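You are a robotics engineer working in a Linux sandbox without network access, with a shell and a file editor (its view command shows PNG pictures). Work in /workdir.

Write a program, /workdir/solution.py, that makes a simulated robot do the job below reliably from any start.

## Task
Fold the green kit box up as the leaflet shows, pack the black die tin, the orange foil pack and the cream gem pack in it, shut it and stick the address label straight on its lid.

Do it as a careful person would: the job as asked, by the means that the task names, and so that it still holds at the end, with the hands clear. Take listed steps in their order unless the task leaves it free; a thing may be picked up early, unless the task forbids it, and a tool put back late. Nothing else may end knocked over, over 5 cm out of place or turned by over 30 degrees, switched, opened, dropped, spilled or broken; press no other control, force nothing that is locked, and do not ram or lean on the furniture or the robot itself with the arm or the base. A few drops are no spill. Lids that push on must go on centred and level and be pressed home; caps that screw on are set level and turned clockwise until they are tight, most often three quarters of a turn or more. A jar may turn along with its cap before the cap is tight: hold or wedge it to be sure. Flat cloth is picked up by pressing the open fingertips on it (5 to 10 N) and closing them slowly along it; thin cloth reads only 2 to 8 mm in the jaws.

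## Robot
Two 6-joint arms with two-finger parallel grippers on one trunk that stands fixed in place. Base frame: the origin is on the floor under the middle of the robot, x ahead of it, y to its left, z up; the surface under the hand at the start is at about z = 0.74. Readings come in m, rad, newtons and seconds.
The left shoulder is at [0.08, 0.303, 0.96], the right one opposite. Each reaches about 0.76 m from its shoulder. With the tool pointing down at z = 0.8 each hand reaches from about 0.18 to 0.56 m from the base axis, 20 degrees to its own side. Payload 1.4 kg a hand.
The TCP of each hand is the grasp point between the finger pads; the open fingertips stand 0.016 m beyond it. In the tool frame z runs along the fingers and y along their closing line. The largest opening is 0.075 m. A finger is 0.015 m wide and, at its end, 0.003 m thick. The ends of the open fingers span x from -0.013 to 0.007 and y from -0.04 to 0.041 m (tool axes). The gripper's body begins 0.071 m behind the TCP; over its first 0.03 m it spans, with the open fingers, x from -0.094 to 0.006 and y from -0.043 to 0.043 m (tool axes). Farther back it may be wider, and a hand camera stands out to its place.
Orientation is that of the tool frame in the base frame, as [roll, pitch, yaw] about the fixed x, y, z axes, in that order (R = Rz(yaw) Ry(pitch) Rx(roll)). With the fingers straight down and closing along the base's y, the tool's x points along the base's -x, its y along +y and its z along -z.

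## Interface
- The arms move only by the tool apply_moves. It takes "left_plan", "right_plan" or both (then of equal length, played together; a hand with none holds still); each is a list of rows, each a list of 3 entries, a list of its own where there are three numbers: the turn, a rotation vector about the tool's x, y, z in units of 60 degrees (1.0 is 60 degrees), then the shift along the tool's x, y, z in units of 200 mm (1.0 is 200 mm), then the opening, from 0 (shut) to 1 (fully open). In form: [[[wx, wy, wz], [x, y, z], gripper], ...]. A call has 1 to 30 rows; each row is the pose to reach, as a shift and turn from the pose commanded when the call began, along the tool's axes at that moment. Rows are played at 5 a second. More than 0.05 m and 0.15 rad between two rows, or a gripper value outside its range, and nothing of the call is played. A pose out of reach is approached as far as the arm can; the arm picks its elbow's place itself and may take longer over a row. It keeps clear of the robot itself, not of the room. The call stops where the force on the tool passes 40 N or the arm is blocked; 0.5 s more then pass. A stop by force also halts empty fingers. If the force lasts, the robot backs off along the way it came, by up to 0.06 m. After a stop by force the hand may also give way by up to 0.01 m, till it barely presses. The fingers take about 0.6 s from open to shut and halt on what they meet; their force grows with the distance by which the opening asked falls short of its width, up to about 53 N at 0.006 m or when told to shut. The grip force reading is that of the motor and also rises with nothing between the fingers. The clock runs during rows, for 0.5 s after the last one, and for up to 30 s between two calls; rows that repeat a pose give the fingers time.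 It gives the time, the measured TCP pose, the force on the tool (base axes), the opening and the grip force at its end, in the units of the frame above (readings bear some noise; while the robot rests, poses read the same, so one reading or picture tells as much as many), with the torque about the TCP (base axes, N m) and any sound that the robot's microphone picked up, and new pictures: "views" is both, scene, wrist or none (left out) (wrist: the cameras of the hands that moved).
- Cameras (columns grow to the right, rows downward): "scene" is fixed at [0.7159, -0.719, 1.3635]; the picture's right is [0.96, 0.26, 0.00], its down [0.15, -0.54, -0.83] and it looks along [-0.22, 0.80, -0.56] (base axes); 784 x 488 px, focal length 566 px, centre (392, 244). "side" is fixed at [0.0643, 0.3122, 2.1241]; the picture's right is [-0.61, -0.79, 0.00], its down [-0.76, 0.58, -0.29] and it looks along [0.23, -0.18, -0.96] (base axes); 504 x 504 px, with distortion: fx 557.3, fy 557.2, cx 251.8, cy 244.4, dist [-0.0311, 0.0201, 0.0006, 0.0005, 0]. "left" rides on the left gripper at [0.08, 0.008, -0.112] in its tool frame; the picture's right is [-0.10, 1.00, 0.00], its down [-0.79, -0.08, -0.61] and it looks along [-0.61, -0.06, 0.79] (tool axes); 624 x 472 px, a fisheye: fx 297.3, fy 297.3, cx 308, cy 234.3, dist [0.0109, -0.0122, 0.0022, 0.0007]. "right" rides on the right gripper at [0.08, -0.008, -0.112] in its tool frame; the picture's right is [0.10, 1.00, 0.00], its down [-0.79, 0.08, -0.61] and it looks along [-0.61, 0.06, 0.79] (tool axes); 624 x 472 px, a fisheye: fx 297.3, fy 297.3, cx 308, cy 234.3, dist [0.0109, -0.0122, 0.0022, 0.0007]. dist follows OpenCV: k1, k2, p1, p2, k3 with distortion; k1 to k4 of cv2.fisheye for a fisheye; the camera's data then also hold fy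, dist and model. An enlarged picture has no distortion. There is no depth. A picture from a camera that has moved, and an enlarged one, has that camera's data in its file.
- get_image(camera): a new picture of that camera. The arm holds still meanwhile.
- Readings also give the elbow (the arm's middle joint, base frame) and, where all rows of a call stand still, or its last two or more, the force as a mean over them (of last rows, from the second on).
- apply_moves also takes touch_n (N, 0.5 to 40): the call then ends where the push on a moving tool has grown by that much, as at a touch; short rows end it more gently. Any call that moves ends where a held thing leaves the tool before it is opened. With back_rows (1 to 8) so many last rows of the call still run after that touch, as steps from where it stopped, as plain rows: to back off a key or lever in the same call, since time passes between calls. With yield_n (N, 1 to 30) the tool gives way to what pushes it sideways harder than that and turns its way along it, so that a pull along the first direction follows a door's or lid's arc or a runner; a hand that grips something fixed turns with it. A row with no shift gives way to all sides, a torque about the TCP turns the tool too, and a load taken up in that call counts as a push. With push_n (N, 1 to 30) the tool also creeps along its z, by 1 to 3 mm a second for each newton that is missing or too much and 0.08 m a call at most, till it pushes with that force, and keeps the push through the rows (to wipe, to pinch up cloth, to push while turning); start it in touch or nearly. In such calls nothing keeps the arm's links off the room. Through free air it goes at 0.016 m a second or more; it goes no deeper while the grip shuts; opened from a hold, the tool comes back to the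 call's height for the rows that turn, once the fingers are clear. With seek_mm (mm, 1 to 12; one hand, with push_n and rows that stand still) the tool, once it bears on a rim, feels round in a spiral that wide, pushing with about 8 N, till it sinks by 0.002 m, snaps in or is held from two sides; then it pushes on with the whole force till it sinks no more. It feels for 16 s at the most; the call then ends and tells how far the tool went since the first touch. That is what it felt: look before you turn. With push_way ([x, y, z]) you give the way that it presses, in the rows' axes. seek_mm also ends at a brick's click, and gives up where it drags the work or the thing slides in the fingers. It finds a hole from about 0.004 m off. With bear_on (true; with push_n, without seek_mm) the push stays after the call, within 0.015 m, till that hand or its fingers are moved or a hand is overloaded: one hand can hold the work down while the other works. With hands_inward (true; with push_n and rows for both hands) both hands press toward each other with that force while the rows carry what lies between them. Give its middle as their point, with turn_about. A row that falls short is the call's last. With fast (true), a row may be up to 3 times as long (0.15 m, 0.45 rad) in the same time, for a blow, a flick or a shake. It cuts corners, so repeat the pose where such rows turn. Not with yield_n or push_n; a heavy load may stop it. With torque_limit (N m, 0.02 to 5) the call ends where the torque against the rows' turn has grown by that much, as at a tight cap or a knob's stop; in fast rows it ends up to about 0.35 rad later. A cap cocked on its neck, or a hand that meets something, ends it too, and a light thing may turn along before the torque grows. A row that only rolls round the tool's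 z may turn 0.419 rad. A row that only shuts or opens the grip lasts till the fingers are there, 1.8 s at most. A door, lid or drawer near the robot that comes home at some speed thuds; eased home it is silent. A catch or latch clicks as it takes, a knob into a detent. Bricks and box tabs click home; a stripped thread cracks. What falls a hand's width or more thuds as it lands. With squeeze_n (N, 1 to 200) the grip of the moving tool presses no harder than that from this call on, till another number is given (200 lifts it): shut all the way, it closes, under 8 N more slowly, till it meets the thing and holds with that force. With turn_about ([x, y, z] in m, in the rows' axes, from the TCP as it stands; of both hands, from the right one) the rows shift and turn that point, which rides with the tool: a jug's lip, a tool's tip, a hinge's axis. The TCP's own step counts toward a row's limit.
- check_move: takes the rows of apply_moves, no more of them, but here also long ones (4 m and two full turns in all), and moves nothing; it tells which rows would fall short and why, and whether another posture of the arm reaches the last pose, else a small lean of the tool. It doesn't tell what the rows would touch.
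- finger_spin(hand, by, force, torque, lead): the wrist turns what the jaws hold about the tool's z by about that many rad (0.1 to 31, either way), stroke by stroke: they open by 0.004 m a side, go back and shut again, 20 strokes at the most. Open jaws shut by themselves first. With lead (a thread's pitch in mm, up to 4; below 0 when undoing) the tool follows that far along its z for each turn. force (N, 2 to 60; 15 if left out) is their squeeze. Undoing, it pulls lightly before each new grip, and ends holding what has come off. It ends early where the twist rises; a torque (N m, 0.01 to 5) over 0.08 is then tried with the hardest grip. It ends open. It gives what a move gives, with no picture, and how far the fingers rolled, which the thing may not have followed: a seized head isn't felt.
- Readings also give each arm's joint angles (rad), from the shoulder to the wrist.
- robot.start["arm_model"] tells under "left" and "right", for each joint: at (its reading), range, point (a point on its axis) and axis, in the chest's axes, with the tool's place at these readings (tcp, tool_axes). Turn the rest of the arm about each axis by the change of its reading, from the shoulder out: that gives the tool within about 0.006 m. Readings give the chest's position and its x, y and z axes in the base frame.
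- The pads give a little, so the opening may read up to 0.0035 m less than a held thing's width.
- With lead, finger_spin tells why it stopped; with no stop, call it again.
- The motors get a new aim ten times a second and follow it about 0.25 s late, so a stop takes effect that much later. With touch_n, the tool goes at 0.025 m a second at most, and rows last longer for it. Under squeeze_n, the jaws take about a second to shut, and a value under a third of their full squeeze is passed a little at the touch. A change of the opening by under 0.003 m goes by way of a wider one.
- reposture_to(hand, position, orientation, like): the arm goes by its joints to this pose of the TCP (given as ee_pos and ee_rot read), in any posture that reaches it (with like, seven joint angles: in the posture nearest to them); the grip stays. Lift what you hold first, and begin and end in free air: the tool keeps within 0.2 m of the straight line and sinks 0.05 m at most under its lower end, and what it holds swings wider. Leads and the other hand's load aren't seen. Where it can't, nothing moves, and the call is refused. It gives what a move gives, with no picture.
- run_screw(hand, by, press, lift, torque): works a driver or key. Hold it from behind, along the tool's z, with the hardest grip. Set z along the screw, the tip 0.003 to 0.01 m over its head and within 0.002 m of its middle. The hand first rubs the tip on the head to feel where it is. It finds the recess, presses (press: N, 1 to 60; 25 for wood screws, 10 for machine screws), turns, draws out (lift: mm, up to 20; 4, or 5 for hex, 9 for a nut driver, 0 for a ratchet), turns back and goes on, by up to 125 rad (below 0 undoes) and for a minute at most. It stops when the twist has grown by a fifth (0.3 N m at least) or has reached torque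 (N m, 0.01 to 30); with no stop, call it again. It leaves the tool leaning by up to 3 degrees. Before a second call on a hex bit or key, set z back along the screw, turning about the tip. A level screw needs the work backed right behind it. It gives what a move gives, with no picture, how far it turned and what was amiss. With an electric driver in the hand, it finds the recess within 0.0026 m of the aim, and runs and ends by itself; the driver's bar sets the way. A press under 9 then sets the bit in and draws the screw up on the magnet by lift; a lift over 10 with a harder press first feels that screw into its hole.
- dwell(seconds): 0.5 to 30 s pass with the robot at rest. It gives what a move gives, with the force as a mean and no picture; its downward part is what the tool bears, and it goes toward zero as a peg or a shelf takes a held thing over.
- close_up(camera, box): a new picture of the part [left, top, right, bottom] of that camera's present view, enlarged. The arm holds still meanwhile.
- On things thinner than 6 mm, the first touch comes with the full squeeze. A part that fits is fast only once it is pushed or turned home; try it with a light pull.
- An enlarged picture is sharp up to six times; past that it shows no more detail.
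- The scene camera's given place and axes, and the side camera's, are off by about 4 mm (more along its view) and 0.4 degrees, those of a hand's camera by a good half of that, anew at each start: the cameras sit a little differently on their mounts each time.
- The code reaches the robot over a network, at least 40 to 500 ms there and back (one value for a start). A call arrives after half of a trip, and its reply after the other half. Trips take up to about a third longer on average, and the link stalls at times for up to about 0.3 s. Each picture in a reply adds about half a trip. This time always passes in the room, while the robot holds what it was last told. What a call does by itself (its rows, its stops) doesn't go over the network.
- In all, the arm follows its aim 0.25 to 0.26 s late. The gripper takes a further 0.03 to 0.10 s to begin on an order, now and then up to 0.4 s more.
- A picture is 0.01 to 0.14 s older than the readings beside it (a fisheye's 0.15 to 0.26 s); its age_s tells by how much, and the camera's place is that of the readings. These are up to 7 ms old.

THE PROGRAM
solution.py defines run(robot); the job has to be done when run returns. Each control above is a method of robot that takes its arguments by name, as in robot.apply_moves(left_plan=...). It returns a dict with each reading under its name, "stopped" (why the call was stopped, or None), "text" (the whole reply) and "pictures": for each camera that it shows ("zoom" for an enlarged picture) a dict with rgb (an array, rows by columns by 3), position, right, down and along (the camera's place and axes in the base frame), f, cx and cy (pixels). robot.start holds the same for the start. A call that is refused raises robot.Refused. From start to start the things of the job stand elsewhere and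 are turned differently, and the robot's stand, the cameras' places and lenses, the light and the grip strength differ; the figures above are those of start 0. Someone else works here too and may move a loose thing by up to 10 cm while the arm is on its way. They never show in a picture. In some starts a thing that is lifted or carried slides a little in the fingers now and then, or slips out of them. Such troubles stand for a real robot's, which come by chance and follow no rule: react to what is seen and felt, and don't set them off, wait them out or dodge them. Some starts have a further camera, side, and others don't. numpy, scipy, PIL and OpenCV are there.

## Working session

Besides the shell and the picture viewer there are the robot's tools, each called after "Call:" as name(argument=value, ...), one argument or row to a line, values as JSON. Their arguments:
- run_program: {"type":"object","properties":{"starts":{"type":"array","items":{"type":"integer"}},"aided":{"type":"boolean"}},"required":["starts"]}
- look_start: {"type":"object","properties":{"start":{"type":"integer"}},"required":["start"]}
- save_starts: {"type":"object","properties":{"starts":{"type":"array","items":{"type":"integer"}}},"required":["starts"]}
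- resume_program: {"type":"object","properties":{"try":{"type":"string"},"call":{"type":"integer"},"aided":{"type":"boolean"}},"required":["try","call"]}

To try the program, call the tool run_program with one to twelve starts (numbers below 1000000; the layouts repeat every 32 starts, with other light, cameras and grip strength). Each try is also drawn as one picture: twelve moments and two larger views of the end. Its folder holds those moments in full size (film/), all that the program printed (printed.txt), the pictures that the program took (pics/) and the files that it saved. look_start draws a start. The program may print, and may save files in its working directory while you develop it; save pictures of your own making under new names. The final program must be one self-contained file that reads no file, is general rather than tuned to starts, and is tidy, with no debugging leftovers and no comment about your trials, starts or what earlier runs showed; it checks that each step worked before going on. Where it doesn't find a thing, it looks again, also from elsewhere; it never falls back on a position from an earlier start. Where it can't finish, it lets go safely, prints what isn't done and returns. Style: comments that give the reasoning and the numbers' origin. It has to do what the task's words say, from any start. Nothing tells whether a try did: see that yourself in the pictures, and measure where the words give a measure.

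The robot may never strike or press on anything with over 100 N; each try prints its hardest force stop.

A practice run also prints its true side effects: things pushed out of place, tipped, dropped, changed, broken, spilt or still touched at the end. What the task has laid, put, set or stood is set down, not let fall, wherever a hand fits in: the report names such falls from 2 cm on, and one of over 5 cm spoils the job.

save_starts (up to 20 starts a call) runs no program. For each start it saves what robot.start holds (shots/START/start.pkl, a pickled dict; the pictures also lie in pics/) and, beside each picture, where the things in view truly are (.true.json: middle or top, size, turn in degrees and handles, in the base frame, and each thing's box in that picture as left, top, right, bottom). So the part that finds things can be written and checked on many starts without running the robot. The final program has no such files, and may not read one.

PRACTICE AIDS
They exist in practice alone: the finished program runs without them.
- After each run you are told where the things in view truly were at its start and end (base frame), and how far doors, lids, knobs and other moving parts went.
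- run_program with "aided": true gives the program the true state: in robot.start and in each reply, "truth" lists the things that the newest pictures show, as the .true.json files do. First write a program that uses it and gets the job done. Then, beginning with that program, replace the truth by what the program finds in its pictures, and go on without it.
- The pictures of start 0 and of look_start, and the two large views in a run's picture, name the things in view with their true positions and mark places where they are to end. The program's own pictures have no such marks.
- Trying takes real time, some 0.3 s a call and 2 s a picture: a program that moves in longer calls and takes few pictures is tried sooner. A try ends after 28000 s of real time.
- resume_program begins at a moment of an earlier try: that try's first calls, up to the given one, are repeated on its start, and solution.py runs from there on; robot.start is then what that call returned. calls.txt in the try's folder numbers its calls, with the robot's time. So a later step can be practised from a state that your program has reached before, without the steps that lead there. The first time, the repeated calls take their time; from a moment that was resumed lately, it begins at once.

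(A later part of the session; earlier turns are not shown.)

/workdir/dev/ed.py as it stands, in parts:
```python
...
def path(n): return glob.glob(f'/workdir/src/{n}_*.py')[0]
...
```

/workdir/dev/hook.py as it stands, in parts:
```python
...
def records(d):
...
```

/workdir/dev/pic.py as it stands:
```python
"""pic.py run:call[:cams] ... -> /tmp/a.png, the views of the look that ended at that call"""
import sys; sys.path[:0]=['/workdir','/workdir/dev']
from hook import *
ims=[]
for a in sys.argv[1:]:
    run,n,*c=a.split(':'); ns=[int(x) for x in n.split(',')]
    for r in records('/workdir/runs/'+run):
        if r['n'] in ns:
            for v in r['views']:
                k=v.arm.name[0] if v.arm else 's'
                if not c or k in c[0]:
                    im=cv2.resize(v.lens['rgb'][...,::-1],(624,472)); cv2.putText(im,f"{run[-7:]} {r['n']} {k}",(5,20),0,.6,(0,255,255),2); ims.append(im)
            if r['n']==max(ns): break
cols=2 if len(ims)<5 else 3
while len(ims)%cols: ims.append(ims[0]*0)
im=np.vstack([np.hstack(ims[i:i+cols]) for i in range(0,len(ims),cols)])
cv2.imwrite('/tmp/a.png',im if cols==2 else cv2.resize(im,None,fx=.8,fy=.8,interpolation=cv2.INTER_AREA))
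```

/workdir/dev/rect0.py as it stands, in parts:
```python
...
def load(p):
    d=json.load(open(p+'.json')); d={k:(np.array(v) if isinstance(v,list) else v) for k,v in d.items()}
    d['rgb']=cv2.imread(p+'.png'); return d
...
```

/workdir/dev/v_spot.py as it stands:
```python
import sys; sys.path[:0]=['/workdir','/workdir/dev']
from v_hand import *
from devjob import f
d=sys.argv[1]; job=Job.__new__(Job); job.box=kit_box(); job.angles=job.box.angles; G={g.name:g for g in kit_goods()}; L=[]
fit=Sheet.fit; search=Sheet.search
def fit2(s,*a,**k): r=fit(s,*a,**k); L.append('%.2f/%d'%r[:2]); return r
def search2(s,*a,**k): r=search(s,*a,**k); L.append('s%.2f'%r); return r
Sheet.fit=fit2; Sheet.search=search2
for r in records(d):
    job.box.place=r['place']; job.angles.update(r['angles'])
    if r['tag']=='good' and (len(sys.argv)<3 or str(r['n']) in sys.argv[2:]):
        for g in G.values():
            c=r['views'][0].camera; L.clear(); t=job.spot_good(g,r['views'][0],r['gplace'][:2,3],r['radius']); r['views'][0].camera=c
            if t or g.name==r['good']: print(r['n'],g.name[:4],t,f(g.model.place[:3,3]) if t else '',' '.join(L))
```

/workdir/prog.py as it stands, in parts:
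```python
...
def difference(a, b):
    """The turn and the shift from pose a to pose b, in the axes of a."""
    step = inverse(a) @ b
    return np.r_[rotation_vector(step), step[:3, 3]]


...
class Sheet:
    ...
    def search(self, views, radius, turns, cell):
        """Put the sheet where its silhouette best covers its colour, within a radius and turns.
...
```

```bash
cd /workdir; for r in 10 13 35; do echo == $r; grep -n 'spot\|FAILED' runs/097_start$r/log.txt | cut -c1-150; python3 dev/v_spot.py runs/097_start$r | cut -c1-150; done; cat dev/v_hand.py | head -30
```

```text
== 10
162: spot 301 die tin False (0.0,0.0,0.0,0.0)  err (-295,-526,-9.0) -65.0
164: spot 304 die tin False (0.0,0.0,0.0,0.0)  err (-295,-526,-9.0) -65.0
166: spot 307 die tin False (0.0,0.0,0.0,0.0)  err (-295,-526,-9.0) -65.0
168: spot 310 die tin False (0.0,0.0,0.0,0.0)  err (-295,-526,-9.0) -65.0
171: spot 315 die tin False (0.0,0.0,0.0,0.0)  err (-295,-526,-9.0) -65.0
174: spot 320 die tin False (0.0,0.0,0.0,0.0)  err (-295,-526,-9.0) -65.0
177: spot 325 die tin False (0.0,0.0,0.0,0.0)  err (-295,-526,-9.0) -65.0
178:FAILED Unfinished('the die tin is nowhere to be seen') ['pack_goods:1565', 'pack:1569', 'find_good:1637']
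301 die  False  s0.47 0.38/21 0.11/6 s0.47 0.52/29 0.09/5
301 foil True (365,490,9.0) s0.64 1.00/45 0.02/1 s0.70 0.72/33 0.02/1 1.00/46
301 gem  True (446,448,9.0) s0.67 0.74/28 0.42/16 s0.64 0.63/24 0.37/14 0.92/35
304 die  False  s0.37 0.29/16 0.09/5 s0.37 0.23/13 0.23/13
304 foil True (365,489,9.0) s0.76 0.89/48 0.00/0 s0.83 0.98/53 0.07/4 0.98/53
304 gem  True (447,447,9.0) s0.41 0.82/31 0.39/15 s0.45 0.26/10 0.26/10 0.87/33
307 die  False  s0.41 0.40/21 0.09/5 s0.45 0.23/13 0.24/13
307 gem  True (445,448,9.0) s0.65 0.66/25 0.42/16 s0.66 0.39/15 0.32/12 0.74/28
310 die  False  s0.52 0.36/20 0.30/17 s0.52 0.46/26 0.29/16
310 foil True (364,489,9.0) s0.54 0.74/31 0.02/1 s0.53 0.47/19 0.11/5 0.74/31
310 gem  True (444,448,9.0) s0.74 0.89/34 0.42/16 s0.75 0.63/24 0.42/16 0.92/35
315 die  False  s0.18 0.00/0 0.25/1 s0.25 0.00/0 0.00/0
320 die  False  s0.17 0.00/0 0.00/0 s0.17 0.00/0 0.00/0
325 die  False  s0.26 0.00/0 0.00/0 s0.26 0.00/0 0.00/0
== 13
160: spot 304 die tin False (0.0,0.0,0.0,0.0)  err (-255,-462,-9.0) -85.0
162: spot 307 die tin False (0.0,0.0,0.0,0.0)  err (-255,-462,-9.0) -85.0
164: spot 310 die tin False (0.0,0.0,0.0,0.0)  err (-255,-462,-9.0) -85.0
166: spot 313 die tin False (0.0,0.0,0.0,0.0)  err (-255,-462,-9.0) -85.0
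169: spot 318 die tin False (0.0,0.0,0.0,0.0)  err (-255,-462,-9.0) -85.0
172: spot 323 die tin False (0.0,0.0,0.0,0.0)  err (-255,-462,-9.0) -85.0
175: spot 328 die tin False (0.0,0.0,0.0,0.0)  err (-255,-462,-9.0) -85.0
176:FAILED Unfinished('the die tin is nowhere to be seen') ['pack_goods:1565', 'pack:1569', 'find_good:1637']
304 die  False  s0.49 0.36/20 0.16/9 s0.49 0.36/20 0.16/9
304 foil True (335,447,9.0) s0.31 0.90/19 0.00/0 s0.32 0.90/19 0.00/0 0.95/20
304 gem  True (423,432,9.0) s0.79 0.79/30 0.42/16 s0.79 0.68/26 0.42/16 0.74/28
307 die  False  s0.54 0.38/21 0.09/5 s0.54 0.25/14 0.09/5
307 foil True (335,447,9.0) s0.79 0.96/52 0.00/0 s0.83 0.98/53 0.02/1 0.98/53
307 gem  True (424,432,9.0) s0.72 0.87/33 0.45/17 s0.75 0.63/24 0.39/15 0.89/34
310 die  False  s0.41 0.60/21 0.68/19 s0.41 0.23/13 0.00/0
310 gem  True (423,431,9.0) s0.59 0.89/25 0.65/17 s0.59 0.89/25 0.62/16 1.00/28
313 die  False  s0.50 0.39/22 0.14/8 s0.50 0.36/20 0.16/9
313 gem  True (422,432,9.0) s0.80 0.84/32 0.42/16 s0.79 0.71/27 0.32/12 0.82/31
318 die  False  s0.19 0.00/0 0.00/0 s0.25 0.00/0 0.00/0
323 die  False  s0.18 0.00/0 0.00/0 s0.18 0.00/0 0.00/0
328 die  False  s0.26 0.08/1 0.00/0 s0.26 0.00/0 0.00/0
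== 35
155: spot 288 die tin True (454,333,9.0,109)  err (-17,6.7,-0.0) 1.5
157: spot 291 die tin True (450,333,9.0,107)  err (-21,6.9,0.0) 0.5
170: spot 309 die tin True (357,-45,3.0,90) inbox(24,-16,3.0,-0.4) err (-16,-0.4,-0.0) 0.7
172: spot 312 foil pack False (0.0,0.0,0.0,0.0)  err (-378,-305,-9.0) 77.0
174: spot 315 foil pack True (357,311,9.0,103)  err (-21,6.1,-0.0) 0.3
176: spot 318 foil pack True (357,311,9.0,104)  err (-21,5.6,0.0) 0.5
189: spot 336 foil pack True (412,-42,3.0,90) inbox(20,36,3.0,0.2) err (-15,1.4,-0.0) 1.3
191: spot 339 gem pack False (0.0,0.0,0.0,0.0)  err (-290,-285,-9.0) -9.0
193: spot 342 gem pack False (0.0,0.0,0.0,0.0)  err (-290,-285,-9.0) -9.0
195: spot 345 gem pack False (0.0,0.0,0.0,0.0)  err (-290,-285,-9.0) -9.0
197: spot 348 gem pack False (0.0,0.0,0.0,0.0)  err (-290,-285,-9.0) -9.0
200: spot 353 gem pack False (0.0,0.0,0.0,0.0)  err (-290,-285,-9.0) -9.0
203: spot 358 gem pack False (0.0,0.0,0.0,0.0)  err (-290,-285,-9.0) -9.0
206: spot 363 gem pack False (0.0,0.0,0.0,0.0)  err (-290,-285,-9.0) -9.0
207:FAILED Unfinished('the gem pack is nowhere to be seen') ['pack_goods:1565', 'pack:1569', 'find_good:1637']
288 die  True (454,333,9.0) s0.78 0.98/55 0.20/11 s0.75 0.54/30 0.05/3 0.48/27
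291 die  True (450,333,9.0) s0.76 0.70/39 0.06/3 s0.78 0.89/50 0.00/0 0.88/49
291 foil True (357,310,9.0) s0.57 0.89/47 0.04/2 s0.64 0.98/52 0.06/3 0.98/52
309 die  True (357,-45,3.0) s0.54 0.82/46 0.20/9 s0.55 0.79/44 0.10/5 0.57/32
312 foil False  s0.25 0.50/9 0.00/0 s0.30 0.58/11 0.00/0
315 foil True (357,311,9.0) s0.78 0.96/52 0.00/0 s0.78 0.76/41 0.02/1 0.94/51
318 foil True (357,311,9.0) s0.79 0.76/41 0.00/0 s0.85 0.91/49 0.02/1 0.93/50
318 gem  True (268,290,9.0) s0.79 0.79/30 0.34/13 s0.88 0.47/18 0.37/14 0.76/29
336 die  True (352,-46,3.0) s0.51 0.77/43 0.20/9 s0.51 0.64/36 0.33/17 0.50/28
336 foil True (412,-42,3.0) s0.67 0.61/33 0.15/6 s0.59 0.56/30 0.09/3 0.67/36
339 gem  False  s0.16 0.00/0 0.00/0 s0.32 0.08/3 0.08/3
342 gem  False  s0.32 0.93/14 0.92/11 s0.32 0.93/14 0.92/11
345 gem  False  s0.16 0.00/0 0.00/0 s0.45 0.33/10 0.24/7
348 gem  False  s0.16 0.00/0 0.00/0 s0.34 0.30/11 0.21/8
353 die  True (352,-46,3.0) s0.49 0.71/40 0.16/8 s0.50 0.61/34 0.35/18 0.54/30
353 foil True (412,-42,3.0) s0.71 0.63/34 0.10/4 s0.59 0.54/29 0.14/5 0.59/32
353 gem  False  s0.25 0.00/0 0.00/0 s0.25 0.00/0 0.00/0
358 die  True (355,-40,3.0) s0.59 0.96/47 0.00/0 s0.59 0.85/41 0.18/9 0.69/31
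358 foil True (412,-38,3.0) s0.55 0.82/33 0.00/0 s0.44 0.55/22 0.17/6 0.88/35
358 gem  False  s0.16 0.00/0 0.00/0 s0.16 0.00/0 0.00/0
363 die  True (354,-52,3.0) s0.46 0.74/29 0.06/2 s0.44 0.69/27 0.18/7 0.77/30
363 foil True (412,-38,3.0) s0.83 0.50/27 0.12/5 s0.63 0.57/31 0.03/1 0.63/34
363 gem  False  s0.21 0.69/22 0.31/10 s0.16 0.00/0 0.00/0
import sys; sys.path[:0]=['/workdir','/workdir/dev']
from hook import *; from mont import mont
def draw(im,v,m,reach=4,cover=None):
    panel,points,across,pixel,miss=m.match(v,reach,cover); u,w=v.pixels(points)
    for a,b,k in zip(u,w,miss): cv2.circle(im,(int((a+.5)*2*16),int((b+.5)*2*16)),24,(0,255,255) if abs(k)<1.5 else (255,0,255),-1,cv2.LINE_AA,4)
def big(v): return cv2.resize(np.clip(v.lens['rgb'][...,::-1]*1.3,0,255).astype(np.uint8),None,fx=2,fy=2)
if __name__=='__main__':
    d=sys.argv[1]; job=pickle.load(open(d+'/failed.pkl','rb'))[0]; ims=[]; G={g.name:g for g in kit_goods()}
    for r in records(d):
        job.box.place=r['place']; job.angles.update(r['angles']); v=r['views'][0]
        if r['tag']=='good':
            g=G[r['good']]; g.model.place=r['gplace']; job.spot_good(g,r['views'],r['radius']); im=big(v); draw(im,v,g.model)
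        else:
            job.track(r['views'],r['moved']); im=big(v); draw(im,v,job.box)
        ims.append(im)
    mont(ims,3,660)
```

```bash
cd /workdir; python3 dev/pic.py 097_start10:301,304,310 097_start13:307,313 097_start35:342
```

```text
(no output)
```

View /tmp/a.png

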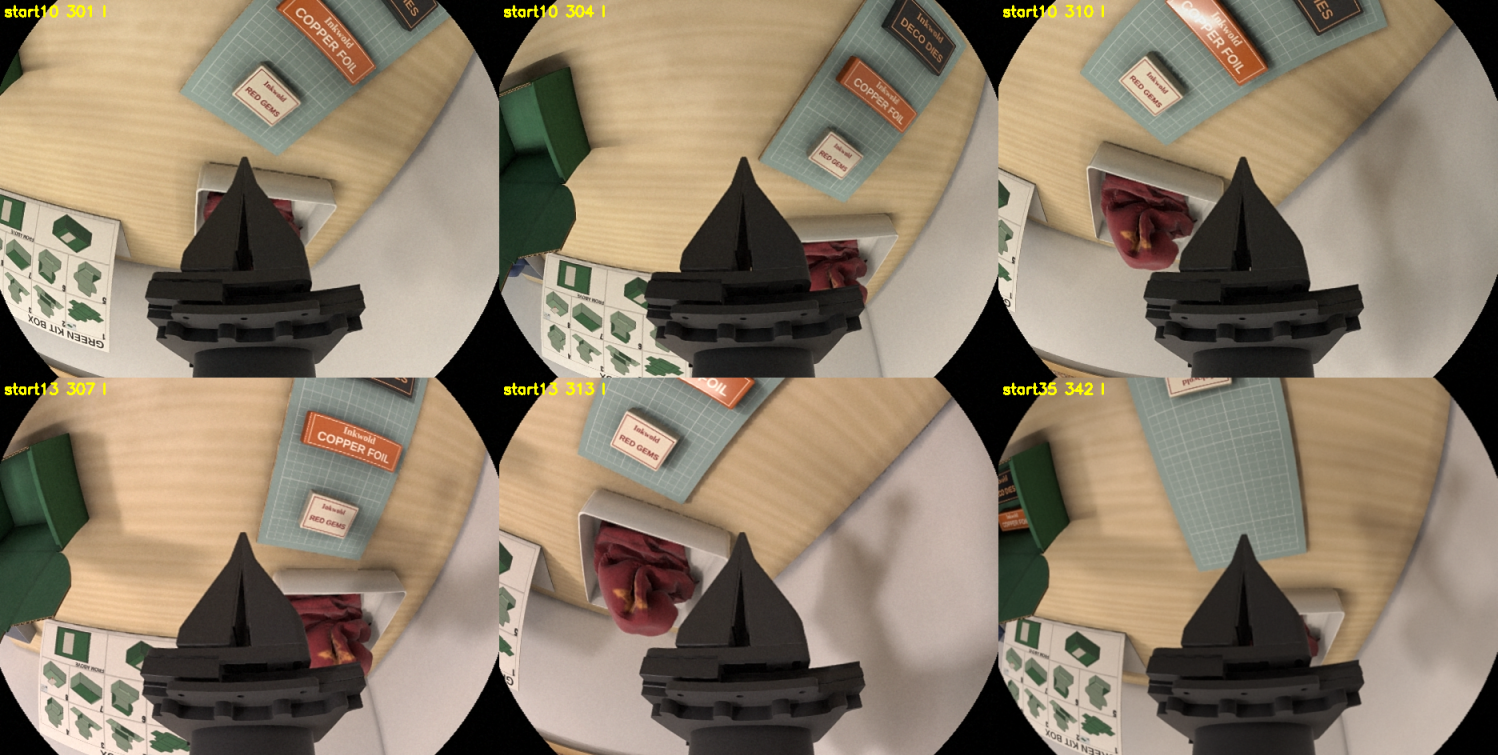

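```bash
cd /workdir; ls shots | tr '\n' ' '; cat dev/lay.py | head -30; cat > /tmp/g.py <<'E'
import glob,json,re
for d in sorted(glob.glob('shots/*'),key=lambda s:int(s.split('/')[1])):
    T={}
    for f in glob.glob(d+'/**/*.true.json',recursive=True):
        j=json.load(open(f)); j=j if isinstance(j,list) else j.get('things',j)
        for t in j: T[t['name']]=t
    print(d,' '.join('%s(%.0f,%.0f,%.0f)'%(k.split()[-2][:4],t['centre'][0]*1000,t['centre'][1]*1000,t['yaw']) for k,t in sorted(T.items()) if re.search('die tin|foil pack|gem pack|address label',k) and 'centre' in t))
E
python3 /tmp/g.py
```

```text
0 1 10 11 12 13 14 15 16 17 18 19 2 3 4 5 6 7 8 9 import json,glob,pickle,numpy as np
def things(k):
    o={}
    for f in sorted(glob.glob(f'/workdir/shots/{k}/pics/*.true.json')):
        d=json.load(open(f)); d=d if isinstance(d,list) else d['things']
        for t in d: o.setdefault(t['name'],t)
    return o
def start(k): return pickle.load(open(f'/workdir/shots/{k}/start.pkl','rb'))
shots/0 addr(499,-299,-83) die(539,431,-96) gem(357,462,-103) foil(446,447,-100)
shots/1 addr(410,-299,-96) die(514,440,-100) gem(335,485,-108) foil(422,463,-104)
shots/2 addr(477,-446,-55) die(471,256,-145) gem(374,414,-152) foil(421,337,-148)
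shots/3 addr(404,-398,-91) die(471,326,-73) gem(290,285,-81) foil(378,305,-77)
shots/4 addr(384,-495,-75) die(392,430,28) gem(469,262,21) foil(432,344,25)
shots/5 addr(447,-397,-86) die(506,355,-84) gem(321,347,-91) foil(411,351,-87)
shots/6 addr(337,-424,-112) die(462,328,-108) gem(291,398,-116) foil(374,364,-112)
shots/7 addr(383,-275,-114) die(474,564,8) gem(489,380,1) foil(482,470,5)
shots/8 addr(437,-481,-91) die(440,419,1) gem(430,234,-7) foil(435,324,-3)
shots/9 addr(374,-312,-90) die(322,524,5) gem(328,339,-2) foil(325,429,2)
shots/10 addr(450,-319,-74) die(295,526,65) gem(458,437,58) foil(379,480,61)
shots/11 addr(385,-381,-106) die(473,474,-36) gem(354,332,-44) foil(412,401,-40)
shots/12 addr(452,-346,-87) die(517,478,-61) gem(349,399,-68) foil(431,437,-65)
shots/13 addr(356,-331,-76) die(251,459,81) gem(431,418,74) foil(343,438,77)
shots/14 addr(439,-326,-68) die(284,405,84) gem(467,374,77) foil(378,389,80)
shots/15 addr(494,-371,-112) die(413,359,106) gem(593,399,99) foil(505,379,103)
shots/16 addr(340,-242,-125) die(313,606,56) gem(460,493,49) foil(388,548,53)
shots/17 addr(386,-330,-73) die(473,554,-5) gem(445,371,-12) foil(459,460,-8)
shots/18 addr(382,-333,-58) die(440,338,-147) gem(351,500,-155) foil(394,421,-151)
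shots/19 addr(406,-434,-101) die(357,341,88) gem(541,323,81) foil(451,332,85)
```

```bash
cd /workdir; for r in 2 1 5 9; do echo "== $r"; sed -n '/== turn_in_ears/,/lift_wall\|FAILED/p' runs/097_start$r/log.txt | cut -c1-170 | head -32; done
```

```text
== 2
== turn_in_ears call 208 t 334
  . 209 hold_down L (-30,-20,16) e(-1,1,1.3) r0 F(-1,-2,2) w0.0
  . 210 hold_down L (-30,-20,2) e(-4.9,-1.4,-2.2) r1 F(-2,-1,25) w0.0
  . 211 pinch R (96,94,29) e(-0.9,-0.6,2.6) r0 F(-0,1,1) w37.7
  . 212 pinch R (96,94,29) e(-1.9,-0.5,0.8) r0 F(-1,6,1) w2.0
  . 213 turn R (95,65,44) e(-1.2,-0,-1.1) r1 F(-1,5,-1) w2.0
 look 218 0.81 1058 (370,-52,-91) err (0.1,0.6,-8.3) back 45/45 Rbackear 85/90 Lbackear 82/?
  . 219 pinch L (-97,62,47) e(0,0.1,1.6) r0 F(0,-1,1) w38.0
  . 220 pinch L (-97,62,47) e(1,-0.2,0.8) r0 F(-3,-6,1) w2.0
  . 221 release R (96,28,91) e(-1.2,0.2,-1) r0 F(-1,3,-3) w22.0
  . 222 raise_back_wall R (220,-30,110) e(1.4,0.2,0.7) r1 F(-1,-2,1) w0.0
  . 223 turn L (-95,31,35) e(-1.6,-3.7,-2.7) r1 F(-1,-3,13) w2.0
 look 227 0.80 1164 (366,-50,-91) err (0.2,-0.0,-8.4) back 87/87
  . 228 lift_wall R (249,-12,24) e(1.6,0.5,1.3) r0 F(1,-0,2) w0.0
== 1
== turn_in_ears call 256 t 419
  . 257 hold_down L (-30,-20,16) e(0.5,-0.1,1.6) r0 F(1,-1,1) w0.0
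  . 258 hold_down L (-30,-20,2) e(-3.3,-0.4,-2.2) r1 F(-1,0,22) w0.0
  . 259 pinch R (96,94,30) e(-0.4,0.7,1) r0 F(6,-6,0) w37.8
  . 260 pinch R (96,94,30) e(-3.4,0.9,1.3) r1 F(1,-0,0) w2.2
  . 261 turn R (95,65,44) e(-1.9,3.2,-2.1) r1 F(-4,8,-2) w2.2
 look 266 0.81 856 (392,113,-95) err (1.0,-7.8,1.4) back 31/31 Rbackear 84/90 Lbackear 83/?
  . 267 pinch L (-97,73,46) e(0.5,1.8,2.3) r0 F(-1,2,2) w38.2
  . 268 pinch L (-97,73,46) e(0.7,0.2,1.2) r0 F(-0,-3,1) w2.2
  . 269 release R (95,31,87) e(-0.5,0.5,-0.9) r0 F(-4,3,-2) w22.0
  . 270 raise_back_wall R (220,-30,110) e(-0.9,2.6,1.5) r1 F(-2,4,-1) w0.0
  . 271 turn L (-95,31,35) e(0.3,-0.1,1.7) r0 F(-1,-3,14) w2.2
 look 275 0.69 832 (390,111,-94) err (1.4,-7.1,0.7) back 83/82
  . 276 turn L (-95,28,32) e(0.9,5.4,4) r1 F(-1,1,10) w2.2
 look 280 0.70 874 (390,111,-94) err (1.3,-6.6,0.1) back 84/84
  . 281 turn L (-95,25,29) e(0.7,7,6) r2 F(-1,-1,13) w2.2
 look 285 0.71 915 (389,110,-94) err (1.3,-6.4,-0.3) back 84/84
  . 286 release L (-95,-17,72) e(1.2,2.1,-0.8) r0 F(1,3,-2) w22.0
 look 291 0.43 570 (332,213,-112) err (1.0,-7.0,-11) front 87/82 back 1/35 Lfrontear 86/73
  . 292 pinch L (-96,94,34) e(0.5,0.6,0.7) r2 F(-1,3,1) w38.2
  . 293 pinch L (-96,94,34) e(0.7,0.3,0.3) r2 F(0,2,1) w2.2
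  . 294 turn L (-95,31,35) e(-0.4,9.6,7.8) r3 F(3,-0,11) w2.2
 look 298 0.69 589 (331,210,-110) err (0.7,-5.3,-0.4) front 82/82 back 65/65 Lfrontear 86/73 Louter -0/5 Linner 14/17
  . 299 release L (-98,-8.8,78) e(-2.4,0.2,-2) r0 F(-0,2,-2) w22.0
 look 304 0.13 207 (330,262,-119) err (1.3,-17,10) front 86/115 back 2/0 Lfrontear 86/65
  . 305 pinch L (-95,93,35) e(1.1,-1.2,3) r0 F(-1,3,-0) w38.2
  . 306 pinch L (-95,93,35) e(3.9,-1.3,2.9) r1 F(3,-5,1) w1.8
  . 307 turn L (-95,31,35) e(3.6,24,22) r8 F(3,2,22) w2.2
 look 311 0.28 320 (315,280,-116) err (0.4,-25,-1.0) front 91/95 back 33/52 lid 2/-0 Lfrontear 89/66 Lbackear 90/83 Louter -0/10
  . 312 release L (-86,14,78) e(-2.2,0,1.5) r1 F(-2,2,-1) w22.3
 look 317 0.24 372 (321,285,-119) err (0.2,-6.6,4.5) front 91/108 back -1/0 Rbackear 81/? Lfrontear 89/65 Lbackear 88/82
  . 318 pinch L (-95,95,33) e(1.6,0.4,2.1) r1 F(1,0,2) w38.2
== 5
== turn_in_ears call 187 t 389
  . 188 hold_down L (-30,-20,16) e(0.1,0.3,0.7) r1 F(1,-0,2) w0.0
  . 189 hold_down L (-30,-20,2) e(-3.4,-3.4,-1.4) r1 F(-1,1,25) w0.0
  . 190 pinch R (96,94,30) e(0.6,-0.4,1.4) r1 F(-2,3,-0) w37.7
  . 191 pinch R (96,94,30) e(-2.7,-0.3,0.5) r1 F(-2,5,2) w2.1
  . 192 turn R (95,65,44) e(2.6,3.4,-2.3) r3 F(-1,8,-2) w2.3
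 look 197 0.41 401 (386,17,-96) err (1.0,-4.1,15) front 86/89 back 26/22 lid -3/-0 Rbackear 85/89 Lbackear 65/?
  . 198 pinch L (-102,77,44) e(0.5,0.6,1.9) r0 F(-1,-4,2) w38.0
  . 199 pinch L (-102,77,44) e(2.4,-0.3,0.3) r1 F(-2,-8,0) w2.1
  . 200 release R (95,30,87) e(-0.7,0.5,-1.1) r0 F(-2,3,-2) w22.1
  . 201 raise_back_wall R (220,-30,110) e(1.7,1.8,-1.9) r1 F(-1,3,0) w0.0
  . 202 turn L (-95,31,35) e(0.3,16,13) r5 F(-3,0,18) w2.1
 look 206 0.78 873 (357,20,-96) err (1.1,-1.3,-1.4) back 45/45
  . 207 release L (-95,18,78) e(-2.3,1,-2.5) r0 F(2,3,-2) w22.1
 look 212 0.42 595 (374,23,-96) err (1.4,-6.2,13) front 90/106 back -2/0 Rfrontear 90/87
  . 213 pinch L (-94,95,33) e(0.1,-1.4,2.8) r16 F(0,2,1) w38.2
  . 214 pinch L (-94,95,33) e(-0.1,-3.6,0.5) r16 F(1,0,0) w2.1
  . 215 turn L (-95,31,35) e(1.9,16,16) r5 F(-3,1,18) w2.1
 look 219 0.76 912 (340,25,-95) err (0.6,-2.1,-1.5) back 37/37
  . 220 release L (-96,23,78) e(1.7,-0.8,1) r0 F(0,3,-3) w22.1
 look 225 0.42 594 (359,28,-95) err (0.9,-7.4,14) front 89/106 back -2/0
  . 226 pinch L (-94,95,32) e(-1,-0.9,2.4) r12 F(-2,-9,1) w38.0
  . 227 pinch L (-94,95,32) e(-0.7,-0.4,2.6) r12 F(0,1,2) w2.1
  . 228 turn L (-95,31,35) e(3.1,19,17) r5 F(-3,9,29) w2.1
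 look 232 0.75 905 (320,31,-96) err (1.7,-2.7,-6.0) back 35/35
  . 233 release L (-96,24,78) e(2,-0.4,-1) r0 F(2,2,-2) w22.1
 look 238 0.40 556 (342,30,-97) err (0.6,-6.1,12) front 90/88 back -2/0 Rbackear 89/86
  . 239 pinch L (-95,95,32) e(-0.1,1.4,1.4) r10 F(-2,-7,1) w38.0
  . 240 pinch L (-95,95,32) e(-0.1,-1.3,-1.1) r10 F(2,7,0) w2.1
  . 241 turn L (-95,31,35) e(2.2,16,14) r4 F(-2,7,26) w2.1
 look 245 0.62 683 (307,34,-98) err (1.7,-2.2,-4.1) front 84/69 back 41/42 Rfrontear 92/? Rbackear 85/?
  . 246 release L (-96,21,78) e(1.1,0.6,-0.5) r0 F(2,3,-2) w22.1
== 9
== turn_in_ears call 201 t 331
  . 202 hold_down L (-30,-20,16) e(-0.1,-1.2,0.3) r1 F(-1,0,1) w0.0
  . 203 hold_down L (-30,-20,2) e(-3.6,-2.7,-1.9) r1 F(-1,1,22) w0.0
  . 204 pinch R (96,94,29) e(-1.2,-1.8,2.7) r0 F(-2,2,1) w38.1
  . 205 pinch R (96,94,29) e(-2.1,-1.3,1.5) r1 F(2,-5,0) w2.0
  . 206 turn R (95,65,44) e(-2.6,1.6,-0.6) r1 F(-3,6,1) w2.0
 look 211 0.81 859 (423,45,-92) err (0.9,-4.4,-3.6) back 35/35 Rbackear 84/89 Lbackear 83/?
  . 212 pinch L (-97,70,46) e(1.1,-1.9,2.3) r0 F(-0,1,1) w38.1
  . 213 pinch L (-97,70,46) e(1.7,-1.9,0.2) r0 F(-3,-7,1) w2.0
  . 214 release R (95,24,87) e(-2.9,-0.3,-2.3) r1 F(-2,3,-3) w22.1
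  . 215 raise_back_wall R (220,-30,110) e(-0.1,0.3,0.1) r1 F(-0,-2,-1) w0.0
  . 216 turn L (-95,31,35) e(-0.4,0.9,1.5) r1 F(-0,-3,15) w2.0
 look 220 0.75 962 (420,46,-93) err (1.4,-5.7,-5.2) back 81/81
  . 221 turn L (-95,27,31) e(2.4,4.7,4.3) r1 F(-1,-3,16) w2.0
 look 225 0.72 891 (420,46,-93) err (1.4,-5.4,-5.7) back 82/82
  . 226 release L (-95,-15,74) e(2,2.6,-1) r0 F(1,3,-3) w22.1
 look 231 0.36 451 (382,137,-103) err (0.5,-11,-12) front 100/84 back 1/1 Lfrontear 86/79
  . 232 pinch L (-95,94,34) e(1.3,-2.3,0.3) r11 F(1,2,0) w38.4
  . 233 pinch L (-95,94,34) e(0.5,-2.1,-0.2) r11 F(-0,-8,0) w2.0
  . 234 turn L (-95,31,35) e(0.8,8.5,8.6) r2 F(1,-8,24) w2.0
 look 238 0.60 502 (365,143,-104) err (-0.1,-4.9,-5.4) front 93/84 back 46/55 lid 3/0 Rbackear 81/? Lfrontear 84/79 Louter -0/6
  . 239 release L (-93,5.1,78) e(1.9,3.3,0.7) r0 F(1,1,-3) w22.1
 look 244 0.16 222 (353,143,-109) err (-0.1,61,17) front 98/81 back 16/0 Lfrontear 85/75
  . 245 pinch L (-95,84,41) e(1.7,-0.1,1.2) r0 F(1,5,-1) w38.1
  . 246 pinch L (-95,84,41) e(2.3,-0.8,-0.4) r0 F(-1,6,-1) w0.0
FAILED Blocked('the left jaws did not shut on card') ['lock_right:1502', 'raise_back_wall:1393', 'take:1379', 'pinch:943']
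```

```bash
cd /workdir; cat runs/097_start7/log.txt | cut -c1-220; echo; sed -n '/== prise_sides/,/FAILED/p' runs/097_start15/log.txt | cut -c1-190 | head -44; for r in 1 2 5 6 8 9 10 13 16 35; do sed -n '/== prise_sides/,/== raise_front/p' runs/097_start$r/log.txt | grep 'look\|STOP' | cut -c1-90 | tr '\n' '|'; echo; done
```

```text
 adjust 22 0.75
 adjust 22 0.67
cal True 7.0 s (0.4,-4.9,1.0)
== survey call 49 t 61
target [375.  90.   0.] edge 244 wall 696.0 label (390,-272) -114
drag 49 (-94,15)
  ! 52 ["left hand out of reach, approached as far as the arm can: row 19 (row 19: the arm would meet the robot's body; short by 0.013 m and 0.0 rad)"]
 look 56 0.96 484 (371,98,-89) err (0.6,-2.3,1.9) 
drag -1 (7.8,-16)
  ! 57 ['stopped in row 7 (right hand): the force on the tool passed its limit at 40 N (the readings are from after the stop); the commanded pose is now the measured one']
  STOP drag 1199 Blocked('stopped in row 7 (right hand): the force on the tool passed its limit at 40 N (the readings are from after the stop); the commanded pose is n
FAILED Blocked('stopped in row 7 (right hand): the force on the tool passed its limit at 40 N (the readings are from after the stop); the commanded pose is now the measured one') ['place_blank:1181', 'drag:14', 'drag:119
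== failed call 57 t 88

== prise_sides call 103 t 168
  . 104 prise L (-40,-59,17) e(1.3,-0.5,1.6) r0 F(-1,-1,1) w74.9
  . 105 prise L (-40,-97,1.5) e(-0.1,-3,-0.4) r1 F(1,-2,21) w74.9
  . 106 prise L (-40,-97,1.5) e(-0.5,-1.2,-0.3) r0 F(0,-4,21) w70.6
  . 107 prise L (-40,-60,3) e(0.3,-0.4,-1.2) r0 F(-0,-1,20) w69.0
  . 108 prise L (-40,-60,73) e(-1.2,-2.6,-1.6) r0 F(1,2,-1) w74.9
 look 113 0.92 667 (408,30,-90) err (0.9,-5.6,-4.9) front 6/6
  . 114 prise L (-40,-59,17) e(0.9,-0.1,2.2) r0 F(1,0,2) w74.9
  . 115 prise L (-40,-97,1.5) e(-0.4,-2.1,-0.3) r0 F(1,-2,21) w74.9
  ! 116 ['stopped in row 1 (left hand): the force on the tool passed its limit at 40 N (the readings are from after the stop); the commanded pose is now the measured one']
  STOP prise 1235 Blocked('stopped in row 1 (left hand): the force on the tool passed its limit at 40 N (the readings are from after the stop); the commanded pose is no
  . 116 prise L (-40,-97,1.5) e(-0.4,1,1.8) r1 F(2,-0,6) w69.8
  . 117 release L (-41,-98,44) e(-1.4,-1.1,-3.1) r0 F(1,1,-2) w69.4
 look 124 0.93 677 (408,29,-90) err (0.9,-5.3,-5.0) front 7/6 back -0/0 lid 0/? flap 0/? Rfrontear -0/0 Rbackear 11/11 Router -1/0 Rwalltop 1/-1 Rinner 15/15 Rwing 0/? Lfrontear -0/0 Lbackea
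  . 125 hold_down R (55,30,16) e(0.2,-0.7,1.5) r0 F(2,-5,2) w0.0
  . 126 hold_down R (55,30,2) e(4.3,-1.1,-3.9) r2 F(2,-2,24) w0.0
  . 127 fold_over L (-40,-139,16) e(1.1,-0.5,0.7) r0 F(-1,-0,2) w0.0
  . 128 fold_over L (-40,-123,3.5) e(-2.4,-6.8,-0.2) r2 F(-2,-8,2) w0.0
  . 129 fold_over L (-40,-19,36) e(-34,-52,-19) r14 F(-7,-15,5) w0.0
  . 130 fold_over L (-40,-14,28) e(-38,-56,-23) r15 F(-6,-12,4) w0.0
  . 132 fold_over L (-40,-90,103) e(-0.4,-0.1,-1.7) r0 F(-0,0,-2) w0.0
 look 138 0.93 699 (451,28,-109) err (1.4,-3.5,-6.4) front 20/19 Rfrontear 2/0 Lfrontear -0/0
  . 139 hold_down R (55,30,16) e(0.9,0,1.7) r0 F(1,-1,2) w0.0
  . 140 hold_down R (55,30,2) e(6.4,-0.1,-4.1) r2 F(2,-0,24) w0.0
  . 141 fold_over L (-40,-139,16) e(0.5,0.1,1.5) r0 F(0,0,2) w0.0
  . 142 fold_over L (-40,-123,3.5) e(-1.6,-8.4,-0.1) r2 F(0,-8,4) w0.0
  . 143 fold_over L (-40,-19,36) e(-1.6,-3.9,1.4) r1 F(-1,-8,11) w0.0
  . 144 fold_over L (-40,-14,28) e(-1.6,-5.5,1.1) r1 F(-1,-9,22) w0.0
  . 146 fold_over L (-40,-90,103) e(0.5,-0.6,-1.8) r1 F(-1,0,-3) w0.0
 look 152 0.85 795 (455,28,-110) err (0.8,-4.3,-5.1) front 90/91 Rfrontear -30/-30 Lfrontear -29/-30
== raise_front_wall call 152 t 282
  . 153 pinch R (62,-62,43) e(1.4,-1.7,0.1) r0 F(2,-1,1) w30.0
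  . 154 pinch R (62,-62,43) e(1.3,-1.6,-0.4) r0 F(2,-1,1) w2.3
  . 155 turn_front_ear L (-119,-108,43) e(0.2,1.5,3.7) r0 F(-1,-1,2) w0.0
  . 156 turn_front_ear L (-59,-38,44) e(0.2,-5.9,-1.2) r1 F(-1,6,-2) w0.0
  . 157 turn_front_ear L (-223,-63,43) e(0.6,1.2,0.8) r0 F(2,-4,1) w0.0
  . 158 release R (85,-63,82) e(-1.3,0.3,-1.2) r0 F(-4,1,-2) w22.6
 look 163 0.83 885 (456,26,-111) err (1.1,-2.5,-6.3) Lfrontear 84/84
  . 164 pinch R (62,-62,43) e(0.5,-0.7,-1) r1 F(0,0,1) w30.0
  . 165 pinch R (62,-62,43) e(0.3,-0.9,-1.7) r0 F(-2,2,-1) w2.3
  . 166 turn_front_ear L (-114,-21,44) e(-1.2,0.5,1.6) r0 F(1,0,1) w0.0
  . 167 turn_front_ear L (-59,-38,44) e(1.9,-6.2,-1.1) r1 F(-1,8,-2) w0.0
  . 168 turn_front_ear L (-223,-63,43) e(0,1.3,0.4) r0 F(-1,1,1) w0.0
  . 169 release R (84,-63,82) e(-1.9,1.4,-1.3) r0 F(-4,1,-1) w22.2
 look 165 0.91 691 (397,111,-93) err (1.3,-6.9,2.2) front 3/4| look 175 0.93 714 (394,111,-92) err (0.7,-7.5,2.8) front 6/7| look 185 0.93 718 (393,111,-92) err (0.9,-6.7,3.6) front 13/13| look 199 0.80 809 (396,112,-94) err (0.6,-6.7,1.8) front 86/87 Rfrontear -12/-15 Lfrontea|
 look 127 0.94 751 (373,-54,-90) err (0.4,1.1,-7.3) front 3/4|  STOP prise 1235 Blocked('stopped in row 1 (left hand): the force on the tool passed its | look 138 0.92 740 (370,-54,-89) err (-0.3,1.3,-6.9) front 4/5 back 0/0 lid -0/? flap -0/?| look 148 0.93 749 (367,-54,-89) err (0.0,1.0,-6.8) front 12/12| look 162 0.79 860 (370,-54,-91) err (0.2,2.1,-8.3) front 89/89 Rfrontear -26/-25 Lfrontea|
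 look 106 0.89 644 (384,15,-91) err (1.4,-3.7,1.7) front 7/5| look 116 0.93 670 (383,15,-90) err (0.5,-3.6,1.5) front 15/13| look 130 0.72 768 (388,17,-94) err (0.8,-4.1,-0.1) front 89/89 Rfrontear -22/-21 Lfrontea|
 look 158 0.93 759 (387,-16,-88) err (-0.1,3.6,2.9) front 4/5| look 168 0.93 762 (386,-16,-88) err (0.1,3.4,4.5) front 13/13| look 182 0.81 882 (389,-15,-90) err (-0.0,3.4,3.7) front 90/90 Rfrontear -27/-27 Lfrontea|
 look 113 0.91 573 (393,-86,-89) err (1.2,-3.5,3.3) front 4/5| look 123 0.92 576 (392,-87,-89) err (0.3,-3.1,4.1) front 15/12| look 137 0.71 619 (395,-85,-91) err (1.2,-3.9,2.3) front 91/91 Rfrontear -27/-28 Lfrontea|
 look 120 0.92 689 (413,46,-90) err (0.7,-4.7,-3.7) front 5/6| look 130 0.96 714 (413,45,-90) err (1.0,-4.4,-3.2) front 18/16| look 144 0.84 797 (415,46,-91) err (0.6,-4.7,-3.2) front 90/91 Rfrontear -29/-29 Lfrontea|
 look 120 0.91 732 (384,97,-89) err (0.8,-8.2,-3.5) front 3/4| look 130 0.93 748 (382,97,-89) err (1.4,-7.4,-3.4) front 12/12| look 144 0.80 909 (387,99,-92) err (1.3,-7.8,-4.9) front 85/85 Rfrontear -6/-9 Lfrontear |
 look 134 0.93 711 (372,100,-90) err (0.8,1.6,-11) front 3/4| look 144 0.93 713 (370,100,-90) err (0.3,0.8,-11) front 16/14| look 158 0.80 765 (372,100,-91) err (0.8,1.6,-11) front 86/87 Rfrontear -12/-14 Lfrontear|
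 look 168 0.94 676 (403,123,-94) err (-1.7,9.4,-1.1) front 4/4| look 178 0.93 666 (401,123,-94) err (-1.6,9.5,-1.3) front 18/14| look 192 0.79 759 (403,122,-95) err (-1.1,9.7,-2.0) front 88/89 Rfrontear -6/-23 Lfrontea|
 look 113 0.92 625 (375,-21,-91) err (1.5,-4.6,-14) front 4/5| look 123 0.91 623 (374,-21,-90) err (1.5,-4.6,-14) front 14/13| look 137 0.77 739 (377,-21,-92) err (0.7,-3.5,-14) front 90/90 Rfrontear -9/-26 Lfrontear|
```

```bash
cd /workdir; ls runs/097_start7; sed -n '50,58p' runs/097_start7/calls.txt | cut -c1-300; cat > /tmp/a.py <<'E'
import sys; sys.path[:0]=['/workdir','/workdir/dev']
from hook import *
for r in records('runs/097_start7'):
    if r['n']==56:
        for a in r['arms']: print(a.name,difference(a.command,a.reading),a.synced,a.reading[:3,3])
E
python3 /tmp/a.py; grep -h '  ! .*out of reach' runs/09[2-7]*/log.txt | cut -c1-220 | head -20; python3 dev/pic.py 097_start7:56
```

```text
calls.txt
failed.pkl
film
film.png
log.txt
pics
printed.txt
rec.pkl
solution.py
survey.pkl
50 73.9 s apply_moves
51 75.4 s apply_moves
52 80.2 s apply_moves
53 82.5 s apply_moves
54 83.9 s dwell
55 84.4 s get_image
56 85.0 s get_image
57 88.2 s apply_moves
left [-1.1  4.7 -0.4  0.3  8.6 35.9] True [379.8 151.9 128.2]
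right [-1.1  0.9  0.2  0.8 -1.  29.6] True [ 375.3 -154.6  137.3]
  ! 300 ["right hand out of reach, approached as far as the arm can: row 8 (row 8: the arm would meet the robot's body; short by 0.024 m and 0.0 rad)"]
  ! 52 ["left hand out of reach, approached as far as the arm can: row 19 (row 19: the arm would meet the robot's body; short by 0.013 m and 0.0 rad)"]
```

```bash
cd /workdir; grep -l '  ! .*out of reach' runs/*/log.txt | tr '\n' ' '; grep -h -B2 -A3 '  ! .*out of reach' runs/0[6-9]*/log.txt | cut -c1-250 | head -70
```

```text
runs/058_start13/log.txt runs/059_start0/log.txt runs/065_start0/log.txt runs/097_start16/log.txt runs/097_start7/log.txt   . 245 square_front R (75,-80,100) e(0.8,0.8,-1.3) r0 F(-0,1,-3) w0.0
  . 246 seat_wall R (90,-8,79) e(0.4,-1.1,1.6) r0 F(1,-0,0) w0.0
  ! 247 ['right hand out of reach, approached as far as the arm can: row 3 (row 3: the arm would meet the other arm; short by 0.01 m and 0.035 rad)']
  . 247 seat_wall R (90,-8,72) e(1.5,-1.9,0.5) r1 F(3,-2,-0) w0.0
  ! 248 ['right hand out of reach, approached as far as the arm can: row 1 (row 1: the arm would meet the other arm; short by 0.004 m and 0.0 rad)']
  . 248 seat_wall R (90,-8,72) e(1.4,-1.9,0.5) r1 F(4,-2,-0) w0.0
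  . 249 seat_wall R (90,-8,100) e(-1.6,9.1,16) r3 F(3,-2,-1) w0.0
  . 252 release L (-93,-10,78) e(0.8,1.1,-1.4) r0 F(1,1,-3) w22.1
--
  . 295 turn L (-95,31,35) e(2.3,-1,-0.5) r0 F(0,1,6) w1.9
 look 299 0.74 607 (336,227,-104) err (-2.2,5.2,1.3) back 88/88
  ! 300 ["right hand out of reach, approached as far as the arm can: row 8 (row 8: the arm would meet the robot's body; short by 0.024 m and 0.0 rad)"]
  STOP lift_wall 1442 Blocked("right hand out of reach, approached as far as the arm can: row 8 (row 8: the arm would meet the robot's body; short by 0.024 m and 0.0 rad)")
  . 300 lift_wall R (249,-12,24) e(-2.6,-4.4,27) r2 F(2,2,10) w0.0
FAILED Blocked("right hand out of reach, approached as far as the arm can: row 8 (row 8: the arm would meet the robot's body; short by 0.024 m and 0.0 rad)") ['lock_right:1505', 'lock_wall:1487', 'lift_wall:1442', 'go:24', 'go:882', 'go:413']
--
target [375.  90.   0.] edge 244 wall 696.0 label (390,-272) -114
drag 49 (-94,15)
  ! 52 ["left hand out of reach, approached as far as the arm can: row 19 (row 19: the arm would meet the robot's body; short by 0.013 m and 0.0 rad)"]
 look 56 0.96 484 (371,98,-89) err (0.6,-2.3,1.9) 
drag -1 (7.8,-16)
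  ! 57 ['stopped in row 7 (right hand): the force on the tool passed its limit at 40 N (the readings are from after the stop); the commanded pose is now the measured one']
```

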